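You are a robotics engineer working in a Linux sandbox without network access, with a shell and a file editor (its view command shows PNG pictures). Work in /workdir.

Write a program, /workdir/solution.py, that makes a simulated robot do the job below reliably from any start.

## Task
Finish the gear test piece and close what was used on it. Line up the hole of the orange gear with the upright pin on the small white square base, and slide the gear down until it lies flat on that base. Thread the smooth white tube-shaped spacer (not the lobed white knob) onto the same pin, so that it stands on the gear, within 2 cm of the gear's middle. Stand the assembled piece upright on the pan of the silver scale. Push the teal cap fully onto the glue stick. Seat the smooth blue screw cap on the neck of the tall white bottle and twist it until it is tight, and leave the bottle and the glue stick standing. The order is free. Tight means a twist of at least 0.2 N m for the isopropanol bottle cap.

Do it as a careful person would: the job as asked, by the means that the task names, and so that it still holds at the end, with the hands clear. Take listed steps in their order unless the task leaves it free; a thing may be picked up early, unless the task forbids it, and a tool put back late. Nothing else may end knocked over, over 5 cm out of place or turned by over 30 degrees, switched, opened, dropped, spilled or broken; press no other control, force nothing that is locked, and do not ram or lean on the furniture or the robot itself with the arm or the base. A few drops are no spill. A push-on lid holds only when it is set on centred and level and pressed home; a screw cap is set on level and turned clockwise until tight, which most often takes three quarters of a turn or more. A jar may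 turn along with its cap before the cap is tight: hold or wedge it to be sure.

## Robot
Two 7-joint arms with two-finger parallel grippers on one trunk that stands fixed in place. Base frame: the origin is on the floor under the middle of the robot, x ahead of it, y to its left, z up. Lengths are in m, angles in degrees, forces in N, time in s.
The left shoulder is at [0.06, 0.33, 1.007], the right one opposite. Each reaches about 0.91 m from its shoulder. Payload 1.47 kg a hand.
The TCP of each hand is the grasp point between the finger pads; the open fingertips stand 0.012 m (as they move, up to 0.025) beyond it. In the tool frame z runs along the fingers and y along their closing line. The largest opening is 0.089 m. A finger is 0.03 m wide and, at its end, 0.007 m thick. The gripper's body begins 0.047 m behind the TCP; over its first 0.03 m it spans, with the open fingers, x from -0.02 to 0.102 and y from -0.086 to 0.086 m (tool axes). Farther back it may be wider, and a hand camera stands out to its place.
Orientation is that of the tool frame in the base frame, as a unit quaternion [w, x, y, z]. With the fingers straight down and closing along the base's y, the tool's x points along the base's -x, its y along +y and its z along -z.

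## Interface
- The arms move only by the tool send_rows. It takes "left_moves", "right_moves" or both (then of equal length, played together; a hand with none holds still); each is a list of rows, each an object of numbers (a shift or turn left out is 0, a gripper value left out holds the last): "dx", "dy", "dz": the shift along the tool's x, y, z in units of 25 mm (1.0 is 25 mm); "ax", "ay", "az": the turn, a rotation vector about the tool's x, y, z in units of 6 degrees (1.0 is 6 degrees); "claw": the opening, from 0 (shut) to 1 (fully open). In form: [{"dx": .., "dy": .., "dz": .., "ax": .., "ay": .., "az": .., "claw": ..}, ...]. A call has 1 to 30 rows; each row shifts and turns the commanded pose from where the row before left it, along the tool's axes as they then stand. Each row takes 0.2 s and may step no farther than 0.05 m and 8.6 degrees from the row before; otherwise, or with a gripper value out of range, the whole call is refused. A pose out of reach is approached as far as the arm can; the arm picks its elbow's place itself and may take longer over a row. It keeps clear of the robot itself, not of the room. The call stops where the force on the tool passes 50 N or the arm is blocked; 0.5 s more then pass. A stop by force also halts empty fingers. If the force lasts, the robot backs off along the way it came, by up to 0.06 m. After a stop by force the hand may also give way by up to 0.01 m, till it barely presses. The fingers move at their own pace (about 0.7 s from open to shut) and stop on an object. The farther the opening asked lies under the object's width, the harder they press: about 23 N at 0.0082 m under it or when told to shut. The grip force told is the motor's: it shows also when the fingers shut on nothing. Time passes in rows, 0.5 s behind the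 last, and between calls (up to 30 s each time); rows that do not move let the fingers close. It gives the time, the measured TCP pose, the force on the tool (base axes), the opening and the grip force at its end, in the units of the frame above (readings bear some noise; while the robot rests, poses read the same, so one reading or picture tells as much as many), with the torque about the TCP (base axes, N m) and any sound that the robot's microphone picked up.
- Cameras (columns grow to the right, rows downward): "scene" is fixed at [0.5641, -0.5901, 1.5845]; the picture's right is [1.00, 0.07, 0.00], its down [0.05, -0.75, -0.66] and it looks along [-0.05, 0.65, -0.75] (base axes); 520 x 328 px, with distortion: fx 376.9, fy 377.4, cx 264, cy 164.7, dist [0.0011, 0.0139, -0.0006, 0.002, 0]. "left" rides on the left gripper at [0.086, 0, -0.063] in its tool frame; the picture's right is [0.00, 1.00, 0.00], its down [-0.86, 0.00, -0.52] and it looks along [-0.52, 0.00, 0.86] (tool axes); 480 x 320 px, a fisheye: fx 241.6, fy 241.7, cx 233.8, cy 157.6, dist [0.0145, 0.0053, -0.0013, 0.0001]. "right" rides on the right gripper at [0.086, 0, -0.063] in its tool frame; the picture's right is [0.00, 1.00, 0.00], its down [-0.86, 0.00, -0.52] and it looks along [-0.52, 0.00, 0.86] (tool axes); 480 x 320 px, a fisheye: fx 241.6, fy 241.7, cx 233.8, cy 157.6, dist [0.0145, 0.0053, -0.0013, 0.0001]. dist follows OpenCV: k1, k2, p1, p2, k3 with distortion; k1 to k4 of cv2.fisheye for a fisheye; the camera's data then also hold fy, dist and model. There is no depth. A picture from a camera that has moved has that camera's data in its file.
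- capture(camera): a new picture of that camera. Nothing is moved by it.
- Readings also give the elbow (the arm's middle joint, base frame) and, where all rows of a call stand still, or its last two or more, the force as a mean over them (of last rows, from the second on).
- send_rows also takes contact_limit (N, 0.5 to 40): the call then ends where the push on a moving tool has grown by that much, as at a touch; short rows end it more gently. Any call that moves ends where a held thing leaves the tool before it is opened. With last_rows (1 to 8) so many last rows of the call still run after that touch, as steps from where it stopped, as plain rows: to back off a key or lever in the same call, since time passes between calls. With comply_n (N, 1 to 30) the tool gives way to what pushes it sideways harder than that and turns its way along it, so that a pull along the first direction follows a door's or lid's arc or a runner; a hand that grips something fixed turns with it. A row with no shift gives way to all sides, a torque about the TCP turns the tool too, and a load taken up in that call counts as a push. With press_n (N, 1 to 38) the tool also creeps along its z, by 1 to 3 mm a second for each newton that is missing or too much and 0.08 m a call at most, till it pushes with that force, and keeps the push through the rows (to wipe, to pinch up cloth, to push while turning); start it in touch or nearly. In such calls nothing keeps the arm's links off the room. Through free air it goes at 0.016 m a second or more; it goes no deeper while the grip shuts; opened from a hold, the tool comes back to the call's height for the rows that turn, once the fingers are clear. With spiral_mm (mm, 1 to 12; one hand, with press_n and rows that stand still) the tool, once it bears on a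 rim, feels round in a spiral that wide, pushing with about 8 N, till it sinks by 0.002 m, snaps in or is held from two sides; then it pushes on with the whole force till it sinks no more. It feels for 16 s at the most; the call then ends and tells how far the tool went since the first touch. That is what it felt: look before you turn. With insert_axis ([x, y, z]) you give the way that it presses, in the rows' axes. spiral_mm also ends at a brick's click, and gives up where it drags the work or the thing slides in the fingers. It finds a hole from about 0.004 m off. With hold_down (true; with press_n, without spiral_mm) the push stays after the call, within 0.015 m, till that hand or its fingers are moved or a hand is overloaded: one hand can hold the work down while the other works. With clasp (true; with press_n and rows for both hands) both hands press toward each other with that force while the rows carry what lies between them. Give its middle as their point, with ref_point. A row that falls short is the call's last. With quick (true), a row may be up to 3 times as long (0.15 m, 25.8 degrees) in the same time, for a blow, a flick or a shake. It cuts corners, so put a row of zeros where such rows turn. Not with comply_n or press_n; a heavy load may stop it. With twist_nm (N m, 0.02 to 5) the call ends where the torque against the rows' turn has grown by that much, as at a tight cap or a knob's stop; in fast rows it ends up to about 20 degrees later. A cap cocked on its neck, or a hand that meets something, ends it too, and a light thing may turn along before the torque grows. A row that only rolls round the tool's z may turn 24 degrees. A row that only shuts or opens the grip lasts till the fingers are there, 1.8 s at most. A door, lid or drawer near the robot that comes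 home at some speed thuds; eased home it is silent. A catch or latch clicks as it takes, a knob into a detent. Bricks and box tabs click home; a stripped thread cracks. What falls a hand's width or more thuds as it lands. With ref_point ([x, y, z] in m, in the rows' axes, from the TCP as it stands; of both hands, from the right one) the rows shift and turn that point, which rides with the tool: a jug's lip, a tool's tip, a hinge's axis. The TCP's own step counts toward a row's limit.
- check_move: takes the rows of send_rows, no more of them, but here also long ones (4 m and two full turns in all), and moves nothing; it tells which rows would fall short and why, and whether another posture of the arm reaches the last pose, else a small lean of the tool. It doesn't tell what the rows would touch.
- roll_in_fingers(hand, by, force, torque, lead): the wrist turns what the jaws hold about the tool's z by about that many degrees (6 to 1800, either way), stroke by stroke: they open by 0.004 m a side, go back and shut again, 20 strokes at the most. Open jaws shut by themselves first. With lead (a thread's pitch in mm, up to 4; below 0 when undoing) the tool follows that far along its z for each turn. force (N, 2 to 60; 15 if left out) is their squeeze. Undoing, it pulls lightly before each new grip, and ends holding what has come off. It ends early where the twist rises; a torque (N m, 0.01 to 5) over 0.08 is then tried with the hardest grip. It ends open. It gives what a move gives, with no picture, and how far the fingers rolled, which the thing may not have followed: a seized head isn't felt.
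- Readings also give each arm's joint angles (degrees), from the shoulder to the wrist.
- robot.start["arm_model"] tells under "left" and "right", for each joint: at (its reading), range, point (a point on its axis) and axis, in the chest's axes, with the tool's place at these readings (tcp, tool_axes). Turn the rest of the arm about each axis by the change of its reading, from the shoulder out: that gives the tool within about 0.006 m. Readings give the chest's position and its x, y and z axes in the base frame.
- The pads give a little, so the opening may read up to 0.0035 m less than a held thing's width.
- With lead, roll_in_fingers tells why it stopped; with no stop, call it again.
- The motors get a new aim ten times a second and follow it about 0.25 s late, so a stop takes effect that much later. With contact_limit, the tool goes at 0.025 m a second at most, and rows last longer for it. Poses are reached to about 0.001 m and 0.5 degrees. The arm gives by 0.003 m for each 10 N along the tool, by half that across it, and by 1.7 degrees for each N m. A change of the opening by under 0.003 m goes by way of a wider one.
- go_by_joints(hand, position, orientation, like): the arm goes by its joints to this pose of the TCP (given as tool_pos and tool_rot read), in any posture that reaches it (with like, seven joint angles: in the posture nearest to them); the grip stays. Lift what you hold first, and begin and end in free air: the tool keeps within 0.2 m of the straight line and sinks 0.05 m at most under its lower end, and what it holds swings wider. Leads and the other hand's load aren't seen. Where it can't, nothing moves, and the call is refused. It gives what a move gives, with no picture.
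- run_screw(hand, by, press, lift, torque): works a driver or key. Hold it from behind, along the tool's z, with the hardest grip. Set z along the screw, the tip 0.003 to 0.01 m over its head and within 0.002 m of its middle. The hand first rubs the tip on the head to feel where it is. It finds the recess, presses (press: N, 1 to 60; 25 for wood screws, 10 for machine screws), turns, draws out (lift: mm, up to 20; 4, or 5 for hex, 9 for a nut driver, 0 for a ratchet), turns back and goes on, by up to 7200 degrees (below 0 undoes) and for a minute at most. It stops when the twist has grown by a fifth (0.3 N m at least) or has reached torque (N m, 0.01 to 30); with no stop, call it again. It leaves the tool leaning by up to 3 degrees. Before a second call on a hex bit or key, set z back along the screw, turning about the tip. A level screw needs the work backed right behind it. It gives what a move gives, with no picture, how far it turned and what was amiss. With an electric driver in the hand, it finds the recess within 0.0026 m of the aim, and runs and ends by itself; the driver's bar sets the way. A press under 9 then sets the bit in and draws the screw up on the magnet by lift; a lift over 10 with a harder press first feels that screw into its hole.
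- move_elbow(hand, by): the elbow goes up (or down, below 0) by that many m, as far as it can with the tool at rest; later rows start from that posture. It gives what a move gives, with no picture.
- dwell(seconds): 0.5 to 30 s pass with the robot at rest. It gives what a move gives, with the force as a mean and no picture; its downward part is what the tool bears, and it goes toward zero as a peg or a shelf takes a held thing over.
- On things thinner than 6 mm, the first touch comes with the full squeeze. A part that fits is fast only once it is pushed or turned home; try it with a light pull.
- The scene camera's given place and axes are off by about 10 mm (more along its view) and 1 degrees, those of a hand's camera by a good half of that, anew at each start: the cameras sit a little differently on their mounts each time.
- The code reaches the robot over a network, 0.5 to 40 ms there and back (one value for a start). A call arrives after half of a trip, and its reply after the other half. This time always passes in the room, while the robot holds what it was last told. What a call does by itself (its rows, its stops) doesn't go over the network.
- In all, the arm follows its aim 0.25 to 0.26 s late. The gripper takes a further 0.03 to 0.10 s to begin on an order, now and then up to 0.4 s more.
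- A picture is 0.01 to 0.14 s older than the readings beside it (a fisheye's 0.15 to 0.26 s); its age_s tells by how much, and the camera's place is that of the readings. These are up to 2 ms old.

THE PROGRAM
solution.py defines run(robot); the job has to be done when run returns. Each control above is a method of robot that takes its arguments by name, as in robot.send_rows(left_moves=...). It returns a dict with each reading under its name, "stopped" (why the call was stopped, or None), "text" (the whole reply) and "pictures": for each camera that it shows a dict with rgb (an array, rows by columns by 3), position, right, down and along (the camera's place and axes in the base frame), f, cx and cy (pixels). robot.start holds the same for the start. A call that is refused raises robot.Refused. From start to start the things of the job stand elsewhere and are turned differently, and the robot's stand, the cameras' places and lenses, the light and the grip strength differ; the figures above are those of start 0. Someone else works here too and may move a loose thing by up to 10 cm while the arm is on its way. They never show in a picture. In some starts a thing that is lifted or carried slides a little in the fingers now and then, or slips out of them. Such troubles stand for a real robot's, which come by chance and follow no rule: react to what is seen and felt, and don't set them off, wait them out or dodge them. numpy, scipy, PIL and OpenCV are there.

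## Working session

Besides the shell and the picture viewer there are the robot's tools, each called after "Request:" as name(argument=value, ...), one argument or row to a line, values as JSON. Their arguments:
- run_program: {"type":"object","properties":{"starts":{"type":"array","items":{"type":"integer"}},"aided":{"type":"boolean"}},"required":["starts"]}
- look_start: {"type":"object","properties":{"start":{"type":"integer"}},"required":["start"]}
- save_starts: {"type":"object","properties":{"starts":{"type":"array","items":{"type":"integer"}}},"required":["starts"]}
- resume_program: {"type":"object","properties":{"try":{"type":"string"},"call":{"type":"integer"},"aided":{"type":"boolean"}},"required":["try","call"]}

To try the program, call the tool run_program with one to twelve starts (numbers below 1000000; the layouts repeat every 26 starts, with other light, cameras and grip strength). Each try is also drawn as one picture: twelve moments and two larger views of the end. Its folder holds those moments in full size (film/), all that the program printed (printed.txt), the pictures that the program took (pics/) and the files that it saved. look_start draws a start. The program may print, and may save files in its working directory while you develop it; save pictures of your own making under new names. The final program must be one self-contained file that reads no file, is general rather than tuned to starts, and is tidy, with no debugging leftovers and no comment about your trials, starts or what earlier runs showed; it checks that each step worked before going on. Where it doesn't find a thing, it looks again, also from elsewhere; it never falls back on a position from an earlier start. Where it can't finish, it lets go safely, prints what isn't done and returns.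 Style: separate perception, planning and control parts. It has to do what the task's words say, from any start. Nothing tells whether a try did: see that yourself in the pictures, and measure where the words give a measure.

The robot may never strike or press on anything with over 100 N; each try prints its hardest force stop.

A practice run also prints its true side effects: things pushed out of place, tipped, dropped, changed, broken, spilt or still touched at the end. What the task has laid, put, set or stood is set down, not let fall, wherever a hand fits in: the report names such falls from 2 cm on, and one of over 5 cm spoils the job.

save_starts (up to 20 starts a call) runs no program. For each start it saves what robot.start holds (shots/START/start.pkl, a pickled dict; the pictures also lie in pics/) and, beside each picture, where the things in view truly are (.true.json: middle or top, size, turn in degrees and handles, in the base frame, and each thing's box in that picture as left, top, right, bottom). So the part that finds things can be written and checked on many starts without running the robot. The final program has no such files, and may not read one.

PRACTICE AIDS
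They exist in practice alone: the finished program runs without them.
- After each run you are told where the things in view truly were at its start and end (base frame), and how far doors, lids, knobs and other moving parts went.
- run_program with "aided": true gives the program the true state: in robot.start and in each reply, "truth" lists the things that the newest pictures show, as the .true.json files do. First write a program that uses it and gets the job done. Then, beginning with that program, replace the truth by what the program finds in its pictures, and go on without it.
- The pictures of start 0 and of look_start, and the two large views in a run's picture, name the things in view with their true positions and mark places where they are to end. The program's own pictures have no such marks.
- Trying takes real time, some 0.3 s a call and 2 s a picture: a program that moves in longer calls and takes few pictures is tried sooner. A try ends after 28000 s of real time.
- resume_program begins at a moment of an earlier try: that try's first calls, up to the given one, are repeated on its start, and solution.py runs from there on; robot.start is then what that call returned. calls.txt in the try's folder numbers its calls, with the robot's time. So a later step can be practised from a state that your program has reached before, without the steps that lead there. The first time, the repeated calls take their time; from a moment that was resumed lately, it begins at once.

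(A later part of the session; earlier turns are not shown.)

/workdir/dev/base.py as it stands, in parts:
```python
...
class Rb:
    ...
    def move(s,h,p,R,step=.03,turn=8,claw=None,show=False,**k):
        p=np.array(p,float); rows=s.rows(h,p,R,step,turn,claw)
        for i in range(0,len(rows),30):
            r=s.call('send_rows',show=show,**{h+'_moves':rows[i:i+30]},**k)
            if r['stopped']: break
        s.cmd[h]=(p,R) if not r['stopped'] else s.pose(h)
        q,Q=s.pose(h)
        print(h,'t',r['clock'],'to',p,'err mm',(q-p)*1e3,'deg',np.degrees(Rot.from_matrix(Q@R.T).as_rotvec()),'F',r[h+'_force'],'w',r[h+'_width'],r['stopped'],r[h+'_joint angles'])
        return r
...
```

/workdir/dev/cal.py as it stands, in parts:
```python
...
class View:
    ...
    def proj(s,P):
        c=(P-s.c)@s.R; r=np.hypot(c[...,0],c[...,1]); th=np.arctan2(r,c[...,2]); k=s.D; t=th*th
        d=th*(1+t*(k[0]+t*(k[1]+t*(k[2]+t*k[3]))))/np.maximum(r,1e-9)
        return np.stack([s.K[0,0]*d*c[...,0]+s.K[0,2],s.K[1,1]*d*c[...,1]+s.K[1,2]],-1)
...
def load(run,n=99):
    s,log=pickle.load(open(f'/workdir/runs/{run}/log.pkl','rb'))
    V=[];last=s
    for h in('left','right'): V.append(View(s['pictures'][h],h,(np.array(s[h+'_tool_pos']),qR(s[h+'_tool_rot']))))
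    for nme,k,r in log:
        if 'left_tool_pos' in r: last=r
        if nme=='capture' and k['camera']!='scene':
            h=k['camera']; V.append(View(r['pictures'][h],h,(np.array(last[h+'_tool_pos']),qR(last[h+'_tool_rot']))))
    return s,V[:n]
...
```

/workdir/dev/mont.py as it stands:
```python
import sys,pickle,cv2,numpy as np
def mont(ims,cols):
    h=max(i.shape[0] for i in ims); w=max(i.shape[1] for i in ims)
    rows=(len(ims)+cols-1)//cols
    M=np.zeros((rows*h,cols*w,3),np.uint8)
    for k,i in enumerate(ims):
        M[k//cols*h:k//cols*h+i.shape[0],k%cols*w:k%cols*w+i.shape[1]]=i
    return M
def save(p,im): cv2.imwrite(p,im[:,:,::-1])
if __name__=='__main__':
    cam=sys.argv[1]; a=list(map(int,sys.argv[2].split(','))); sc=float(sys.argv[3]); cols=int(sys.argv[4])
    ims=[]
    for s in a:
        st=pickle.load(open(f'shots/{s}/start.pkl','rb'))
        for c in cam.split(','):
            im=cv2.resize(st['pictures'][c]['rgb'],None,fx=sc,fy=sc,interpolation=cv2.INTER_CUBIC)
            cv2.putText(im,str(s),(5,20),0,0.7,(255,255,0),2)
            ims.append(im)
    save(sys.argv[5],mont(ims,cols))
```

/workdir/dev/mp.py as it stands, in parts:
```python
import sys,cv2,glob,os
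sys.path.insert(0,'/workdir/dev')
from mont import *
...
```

Request:
run_program(
  starts=[1,2,3,4,6,7,8,9,21,24],
  aided=true,
)

```text
start 1: the program ran to its end; ended at 163 s after 147 calls; force stops 0; side effects: none; picture: runs/013_start1/film.png
truly, at the start (base frame, m): printed gear middle [0.515, 0.195, 0.768], turned -104.0 degrees; test axle foot top [0.578, -0.022, 0.767], turned 98.0 degrees; printed spacer middle [0.372, -0.197, 0.772], turned 132.0 degrees; printed test axle middle [0.578, -0.022, 0.782], turned 98.0 degrees; kitchen scale pan top [0.758, -0.1, 0.778], turned -90.0 degrees; glue stick middle [0.414, 0.387, 0.803], turned -96.0 degrees; isopropanol bottle middle [0.454, 0.068, 0.851], turned 177.0 degrees; isopropanol bottle cap middle [0.5, -0.2, 0.768], turned -90.0 degrees; glue stick cap middle [0.45, 0.28, 0.774], turned -90.0 degrees; kitchen scale tare button middle [0.654, -0.155, 0.779], slid to -0.0 (shut 0.0, open 0.002); printed knob middle [0.66, -0.23, 0.772], turned 12.0 degrees
truly, at the end (base frame, m): printed gear middle [0.73, -0.104, 0.794], turned -84.0 degrees; test axle foot top [0.73, -0.105, 0.785], turned 103.0 degrees; printed spacer middle [0.729, -0.104, 0.814], turned 109.0 degrees; printed test axle middle [0.73, -0.105, 0.8], turned 103.0 degrees; kitchen scale pan top [0.758, -0.1, 0.778], turned -90.0 degrees; glue stick middle [0.414, 0.387, 0.803], turned -96.0 degrees; isopropanol bottle middle [0.454, 0.068, 0.851], turned 177.0 degrees
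truly, parts that move: kitchen scale tare button slides from 0 (shut) to 2 (open) mm: -0 at the start, -0 to -0 on the way, -0 at the end
piece on the scale: the axle met something on its way down
piece on the scale: no hand can get at the axle
piece on the scale: no hand can get at the axle
piece on the scale: no hand can get at the axle
piece on the scale: no hand can get at the axle
piece on the scale: no hand can get at the axle
Not done: piece on the scale

start 2: the program ran to its end; ended at 286 s after 220 calls; force stops 0; side effects: none; picture: runs/013_start2/film.png
truly, at the start (base frame, m): printed gear middle [0.42, 0.335, 0.768], turned 47.0 degrees; test axle foot top [0.517, 0.055, 0.767], turned -71.0 degrees; printed spacer middle [0.475, 0.171, 0.772], turned 0.0 degrees; printed test axle middle [0.517, 0.055, 0.782], turned -71.0 degrees; kitchen scale pan top [0.758, -0.15, 0.778], turned -90.0 degrees; glue stick middle [0.557, 0.437, 0.803], turned -30.0 degrees; isopropanol bottle middle [0.516, -0.122, 0.851], turned -15.0 degrees; isopropanol bottle cap middle [0.5, -0.25, 0.768], turned -90.0 degrees; glue stick cap middle [0.45, 0.23, 0.774], turned -90.0 degrees
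truly, at the end (base frame, m): printed gear middle [0.74, -0.15, 0.794], turned 10.0 degrees; test axle foot top [0.74, -0.15, 0.785], turned -81.0 degrees; printed spacer middle [0.74, -0.15, 0.814], turned 10.0 degrees; printed test axle middle [0.74, -0.15, 0.8], turned -81.0 degrees; kitchen scale pan top [0.758, -0.15, 0.778], turned -90.0 degrees; glue stick middle [0.558, 0.437, 0.803], turned -30.0 degrees; isopropanol bottle middle [0.517, -0.122, 0.851], turned -15.0 degrees; glue stick cap middle [0.558, 0.437, 0.842], turned -69.0 degrees
truly, parts that move: kitchen scale tare button slides from 0 (shut) to 2 (open) mm: -0 at the start, -0 to -0 on the way, -0 at the end

start 3: the program ran to its end; ended at 324 s after 245 calls; force stops 0; side effects: none; picture: runs/013_start3/film.png
truly, at the start (base frame, m): printed gear middle [0.423, 0.166, 0.768], turned 164.0 degrees; test axle foot top [0.529, 0.194, 0.767], turned -167.0 degrees; printed spacer middle [0.487, 0.024, 0.772], turned -154.0 degrees; printed test axle middle [0.529, 0.194, 0.782], turned -167.0 degrees; kitchen scale pan top [0.808, -0.1, 0.778], turned -90.0 degrees; glue stick middle [0.615, 0.402, 0.803], turned 127.0 degrees; isopropanol bottle middle [0.606, 0.068, 0.851], turned -7.0 degrees; isopropanol bottle cap middle [0.55, -0.2, 0.768], turned -90.0 degrees; kitchen scale tare button middle [0.704, -0.155, 0.779], slid to -0.0 (shut 0.0, open 0.002); glue stick cap middle [0.5, 0.28, 0.774], turned -90.0 degrees; printed knob middle [0.71, -0.23, 0.772], turned 12.0 degrees
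truly, at the end (base frame, m): printed gear middle [0.791, -0.099, 0.794], turned 159.0 degrees; test axle foot top [0.791, -0.1, 0.785], turned -160.0 degrees; printed spacer middle [0.792, -0.099, 0.814], turned -117.0 degrees; printed test axle middle [0.791, -0.1, 0.8], turned -160.0 degrees; kitchen scale pan top [0.808, -0.1, 0.778], turned -90.0 degrees; glue stick middle [0.616, 0.402, 0.803], turned 127.0 degrees; isopropanol bottle middle [0.606, 0.068, 0.851], turned -8.0 degrees; glue stick cap middle [0.616, 0.402, 0.842], turned -70.0 degrees
truly, parts that move: kitchen scale tare button slides from 0 (shut) to 2 (open) mm: -0 at the start, -0 to -0 on the way, -0 at the end

start 4: the program ran to its end; ended at 354 s after 259 calls; force stops 0; side effects: none; picture: runs/013_start4/film.png
truly, at the start (base frame, m): printed gear middle [0.586, 0.338, 0.768], turned 48.0 degrees; test axle foot top [0.608, 0.24, 0.767], turned 79.0 degrees; printed spacer middle [0.453, -0.016, 0.772], turned -115.0 degrees; printed test axle middle [0.608, 0.24, 0.782], turned 79.0 degrees; kitchen scale pan top [0.808, -0.15, 0.778], turned -90.0 degrees; glue stick middle [0.421, 0.057, 0.803], turned 123.0 degrees; isopropanol bottle middle [0.584, -0.008, 0.851], turned 64.0 degrees; isopropanol bottle cap middle [0.55, -0.25, 0.768], turned -90.0 degrees; glue stick cap middle [0.5, 0.23, 0.774], turned -90.0 degrees
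truly, at the end (base frame, m): printed gear middle [0.791, -0.148, 0.794], turned 62.0 degrees; test axle foot top [0.791, -0.149, 0.785], turned 10.0 degrees; printed spacer middle [0.791, -0.149, 0.814], turned -83.0 degrees; printed test axle middle [0.791, -0.149, 0.8], turned 10.0 degrees; kitchen scale pan top [0.808, -0.15, 0.778], turned -90.0 degrees; glue stick middle [0.422, 0.056, 0.803], turned 123.0 degrees; isopropanol bottle middle [0.586, -0.008, 0.851], turned 64.0 degrees
truly, parts that move: kitchen scale tare button slides from 0 (shut) to 2 (open) mm: -0 at the start, -0 to -0 on the way, -0 at the end
cap tight on the bottle: the bottle cap did not seat

start 6: the program ran to its end; ended at 416 s after 314 calls; force stops 0; side effects: none; picture: runs/013_start6/film.png
truly, at the start (base frame, m): printed gear middle [0.314, 0.218, 0.768], turned 77.0 degrees; test axle foot top [0.369, -0.002, 0.767], turned 164.0 degrees; printed spacer middle [0.375, -0.147, 0.772], turned -66.0 degrees; printed test axle middle [0.369, -0.002, 0.782], turned 164.0 degrees; kitchen scale pan top [0.708, -0.1, 0.778], turned -90.0 degrees; glue stick middle [0.465, 0.281, 0.803], turned 130.0 degrees; isopropanol bottle middle [0.505, 0.074, 0.851], turned 135.0 degrees; glue stick cap middle [0.4, 0.28, 0.774], turned -90.0 degrees; isopropanol bottle cap middle [0.45, -0.2, 0.768], turned -90.0 degrees
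truly, at the end (base frame, m): printed gear middle [0.689, -0.1, 0.794], turned -4.0 degrees; test axle foot top [0.689, -0.101, 0.785], turned 110.0 degrees; printed spacer middle [0.69, -0.1, 0.814], turned -94.0 degrees; printed test axle middle [0.689, -0.101, 0.8], turned 110.0 degrees; kitchen scale pan top [0.708, -0.1, 0.778], turned -90.0 degrees; glue stick middle [0.468, 0.281, 0.803], turned 131.0 degrees; isopropanol bottle middle [0.506, 0.071, 0.851], turned 133.0 degrees; glue stick cap middle [0.468, 0.281, 0.842], turned -139.0 degrees; sanding block middle [0.585, 0.52, 0.775], turned -95.0 degrees
truly, parts that move: kitchen scale tare button slides from 0 (shut) to 2 (open) mm: -0 at the start, -0 to -0 on the way, -0 at the end
cap on the glue stick: the glue cap did not go home
cap tight on the bottle: the bottle cap did not seat
cap tight on the bottle: the bottle cap did not seat

start 7: the program ran to its end; ended at 388 s after 319 calls; force stops 0; side effects: none; picture: runs/013_start7/film.png
truly, at the start (base frame, m): printed gear middle [0.497, 0.416, 0.768], turned 60.0 degrees; test axle foot top [0.503, 0.179, 0.767], turned 168.0 degrees; printed spacer middle [0.601, 0.244, 0.772], turned -96.0 degrees; printed test axle middle [0.503, 0.179, 0.782], turned 168.0 degrees; kitchen scale pan top [0.808, -0.05, 0.778], turned -90.0 degrees; glue stick middle [0.416, 0.241, 0.803], turned 43.0 degrees; isopropanol bottle middle [0.519, -0.059, 0.851], turned 49.0 degrees; glue stick cap middle [0.5, 0.33, 0.774], turned -90.0 degrees; isopropanol bottle cap middle [0.55, -0.15, 0.768], turned -90.0 degrees
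truly, at the end (base frame, m): printed gear middle [0.79, -0.05, 0.794], turned 27.0 degrees; test axle foot top [0.791, -0.051, 0.785], turned 110.0 degrees; printed spacer middle [0.791, -0.051, 0.814], turned -51.0 degrees; printed test axle middle [0.791, -0.051, 0.8], turned 110.0 degrees; kitchen scale pan top [0.808, -0.05, 0.778], turned -90.0 degrees; glue stick middle [0.418, 0.24, 0.803], turned 43.0 degrees; isopropanol bottle middle [0.517, -0.059, 0.851], turned 46.0 degrees; glue stick cap middle [0.418, 0.24, 0.842], turned -100.0 degrees
truly, parts that move: kitchen scale tare button slides from 0 (shut) to 2 (open) mm: -0 at the start, -0 to -0 on the way, -0 at the end
spacer on the pin: the move was stopped: stopped in row 10 (left hand): the held thing left the tool; the commanded pose is now the measured one

start 8: the program ran to its end; ended at 300 s after 233 calls; force stops 0; side effects: none; picture: runs/013_start8/film.png
truly, at the start (base frame, m): printed gear middle [0.368, 0.149, 0.768], turned -73.0 degrees; test axle foot top [0.491, 0.086, 0.767], turned -77.0 degrees; printed spacer middle [0.594, -0.053, 0.772], turned 19.0 degrees; printed test axle middle [0.491, 0.086, 0.782], turned -77.0 degrees; kitchen scale pan top [0.758, -0.1, 0.778], turned -90.0 degrees; glue stick middle [0.516, 0.366, 0.803], turned 64.0 degrees; isopropanol bottle middle [0.397, -0.188, 0.851], turned -21.0 degrees; isopropanol bottle cap middle [0.5, -0.2, 0.768], turned -90.0 degrees; glue stick cap middle [0.45, 0.28, 0.774], turned -90.0 degrees; kitchen scale tare button middle [0.654, -0.155, 0.779], slid to -0.0 (shut 0.0, open 0.002)
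truly, at the end (base frame, m): printed gear middle [0.742, -0.1, 0.794], turned -62.0 degrees; test axle foot top [0.742, -0.099, 0.785], turned -70.0 degrees; printed spacer middle [0.742, -0.1, 0.814], turned 67.0 degrees; printed test axle middle [0.742, -0.099, 0.8], turned -70.0 degrees; kitchen scale pan top [0.758, -0.1, 0.778], turned -90.0 degrees; glue stick middle [0.517, 0.366, 0.803], turned 64.0 degrees; isopropanol bottle middle [0.399, -0.187, 0.851], turned -22.0 degrees; glue stick cap middle [0.517, 0.366, 0.842], turned -90.0 degrees; isopropanol bottle cap middle [0.399, -0.187, 0.939], turned -107.0 degrees
truly, parts that move: kitchen scale tare button slides from 0 (shut) to 2 (open) mm: -0 at the start, -0 to -0 on the way, -0 at the end

start 9: the program ran to its end; ended at 355 s after 257 calls; force stops 0; side effects: none; picture: runs/013_start9/film.png
truly, at the start (base frame, m): printed gear middle [0.476, 0.055, 0.768], turned 52.0 degrees; test axle foot top [0.577, -0.087, 0.767], turned -180.0 degrees; printed spacer middle [0.444, -0.098, 0.772], turned 84.0 degrees; printed test axle middle [0.577, -0.087, 0.782], turned -180.0 degrees; kitchen scale pan top [0.758, -0.1, 0.778], turned -90.0 degrees; glue stick middle [0.356, 0.316, 0.803], turned 117.0 degrees; isopropanol bottle middle [0.421, -0.222, 0.851], turned 130.0 degrees; isopropanol bottle cap middle [0.5, -0.2, 0.768], turned -90.0 degrees; glue stick cap middle [0.45, 0.28, 0.774], turned -90.0 degrees; kitchen scale tare button middle [0.654, -0.155, 0.779], slid to -0.0 (shut 0.0, open 0.002); printed knob middle [0.66, -0.23, 0.772], turned 12.0 degrees
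truly, at the end (base frame, m): printed gear middle [0.738, -0.101, 0.794], turned 111.0 degrees; test axle foot top [0.738, -0.101, 0.785], turned -160.0 degrees; printed spacer middle [0.738, -0.101, 0.814], turned 160.0 degrees; printed test axle middle [0.738, -0.101, 0.8], turned -160.0 degrees; kitchen scale pan top [0.758, -0.1, 0.778], turned -90.0 degrees; glue stick middle [0.357, 0.315, 0.803], turned 117.0 degrees; isopropanol bottle middle [0.422, -0.221, 0.851], turned 128.0 degrees; glue stick cap middle [0.357, 0.315, 0.842], turned -70.0 degrees; isopropanol bottle cap middle [0.422, -0.221, 0.939], turned 102.0 degrees
truly, parts that move: kitchen scale tare button slides from 0 (shut) to 2 (open) mm: -0 at the start, -0 to -0 on the way, -0 at the end

start 21: the program ran to its end; ended at 222 s after 192 calls; force stops 0; side effects: bracket grey was pushed out of place; gear blue was pushed out of place; bracket white was pushed out of place; scale was pushed out of place; picture: runs/013_start21/film.png
truly, at the start (base frame, m): printed gear middle [0.484, 0.293, 0.768], turned 81.0 degrees; test axle foot top [0.599, 0.287, 0.767], turned 14.0 degrees; printed spacer middle [0.621, 0.157, 0.772], turned -154.0 degrees; printed test axle middle [0.599, 0.287, 0.782], turned 14.0 degrees; kitchen scale pan top [0.808, -0.15, 0.778], turned -90.0 degrees; glue stick middle [0.626, 0.061, 0.803], turned 91.0 degrees; isopropanol bottle middle [0.584, -0.364, 0.851], turned 103.0 degrees; isopropanol bottle cap middle [0.55, -0.25, 0.768], turned -90.0 degrees; glue stick cap middle [0.5, 0.23, 0.774], turned -90.0 degrees; kitchen scale tare button middle [0.704, -0.205, 0.779], slid to -0.0 (shut 0.0, open 0.002); printed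 knob middle [0.71, -0.28, 0.772], turned 12.0 degrees
truly, at the end (base frame, m): printed gear middle [0.792, -0.148, 0.776], turned -123.0 degrees; test axle foot top [0.794, -0.148, 0.767], turned 103.0 degrees; printed spacer middle [0.796, -0.148, 0.796], turned -26.0 degrees; printed test axle middle [0.794, -0.148, 0.782], turned 103.0 degrees; kitchen scale pan top [0.945, -0.135, 0.78], turned -87.0 degrees; glue stick middle [0.626, 0.061, 0.803], turned 91.0 degrees; isopropanol bottle middle [0.584, -0.364, 0.851], turned 103.0 degrees
truly, parts that move: kitchen scale tare button slides from 0 (shut) to 2 (open) mm: -0 at the start, -0 to -0 on the way, -0 at the end
piece on the scale: the move was stopped: stopped in row 8 (right hand): the held thing left the tool; the commanded pose is now the measured one
piece on the scale: the axle met something on its way down
piece on the scale: no hand can get at the axle
piece on the scale: no hand can get at the axle
piece on the scale: no hand can get at the axle
piece on the scale: no hand can get at the axle
Not done: piece on the scale

start 24: the program ran to its end; ended at 335 s after 249 calls; force stops 0; side effects: none; picture: runs/013_start24/film.png
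truly, at the start (base frame, m): printed gear middle [0.415, 0.16, 0.768], turned -82.0 degrees; test axle foot top [0.576, 0.025, 0.767], turned 33.0 degrees; printed spacer middle [0.478, 0.14, 0.772], turned -41.0 degrees; printed test axle middle [0.576, 0.025, 0.782], turned 33.0 degrees; kitchen scale pan top [0.758, -0.15, 0.778], turned -90.0 degrees; glue stick middle [0.527, 0.128, 0.803], turned -164.0 degrees; isopropanol bottle middle [0.48, -0.064, 0.851], turned -7.0 degrees; glue stick cap middle [0.45, 0.23, 0.774], turned -90.0 degrees
truly, at the end (base frame, m): printed gear middle [0.74, -0.149, 0.794], turned -123.0 degrees; test axle foot top [0.74, -0.149, 0.785], turned 100.0 degrees; printed spacer middle [0.74, -0.149, 0.814], turned 137.0 degrees; printed test axle middle [0.74, -0.149, 0.8], turned 100.0 degrees; kitchen scale pan top [0.758, -0.15, 0.778], turned -90.0 degrees; glue stick middle [0.529, 0.128, 0.803], turned -164.0 degrees; isopropanol bottle middle [0.483, -0.063, 0.851], turned -6.0 degrees
truly, parts that move: kitchen scale tare button slides from 0 (shut) to 2 (open) mm: -0 at the start, -0 to -0 on the way, -0 at the end
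57 in hand gear [-1.99 -0.36  0.82] 0
141 in hand glue cap [-0.13 -0.86 -3.29] 0
179 in hand bottle cap [ 0.02 -0.45 -3.48] 1
cap tight on the bottle: the bottle cap did not seat
```

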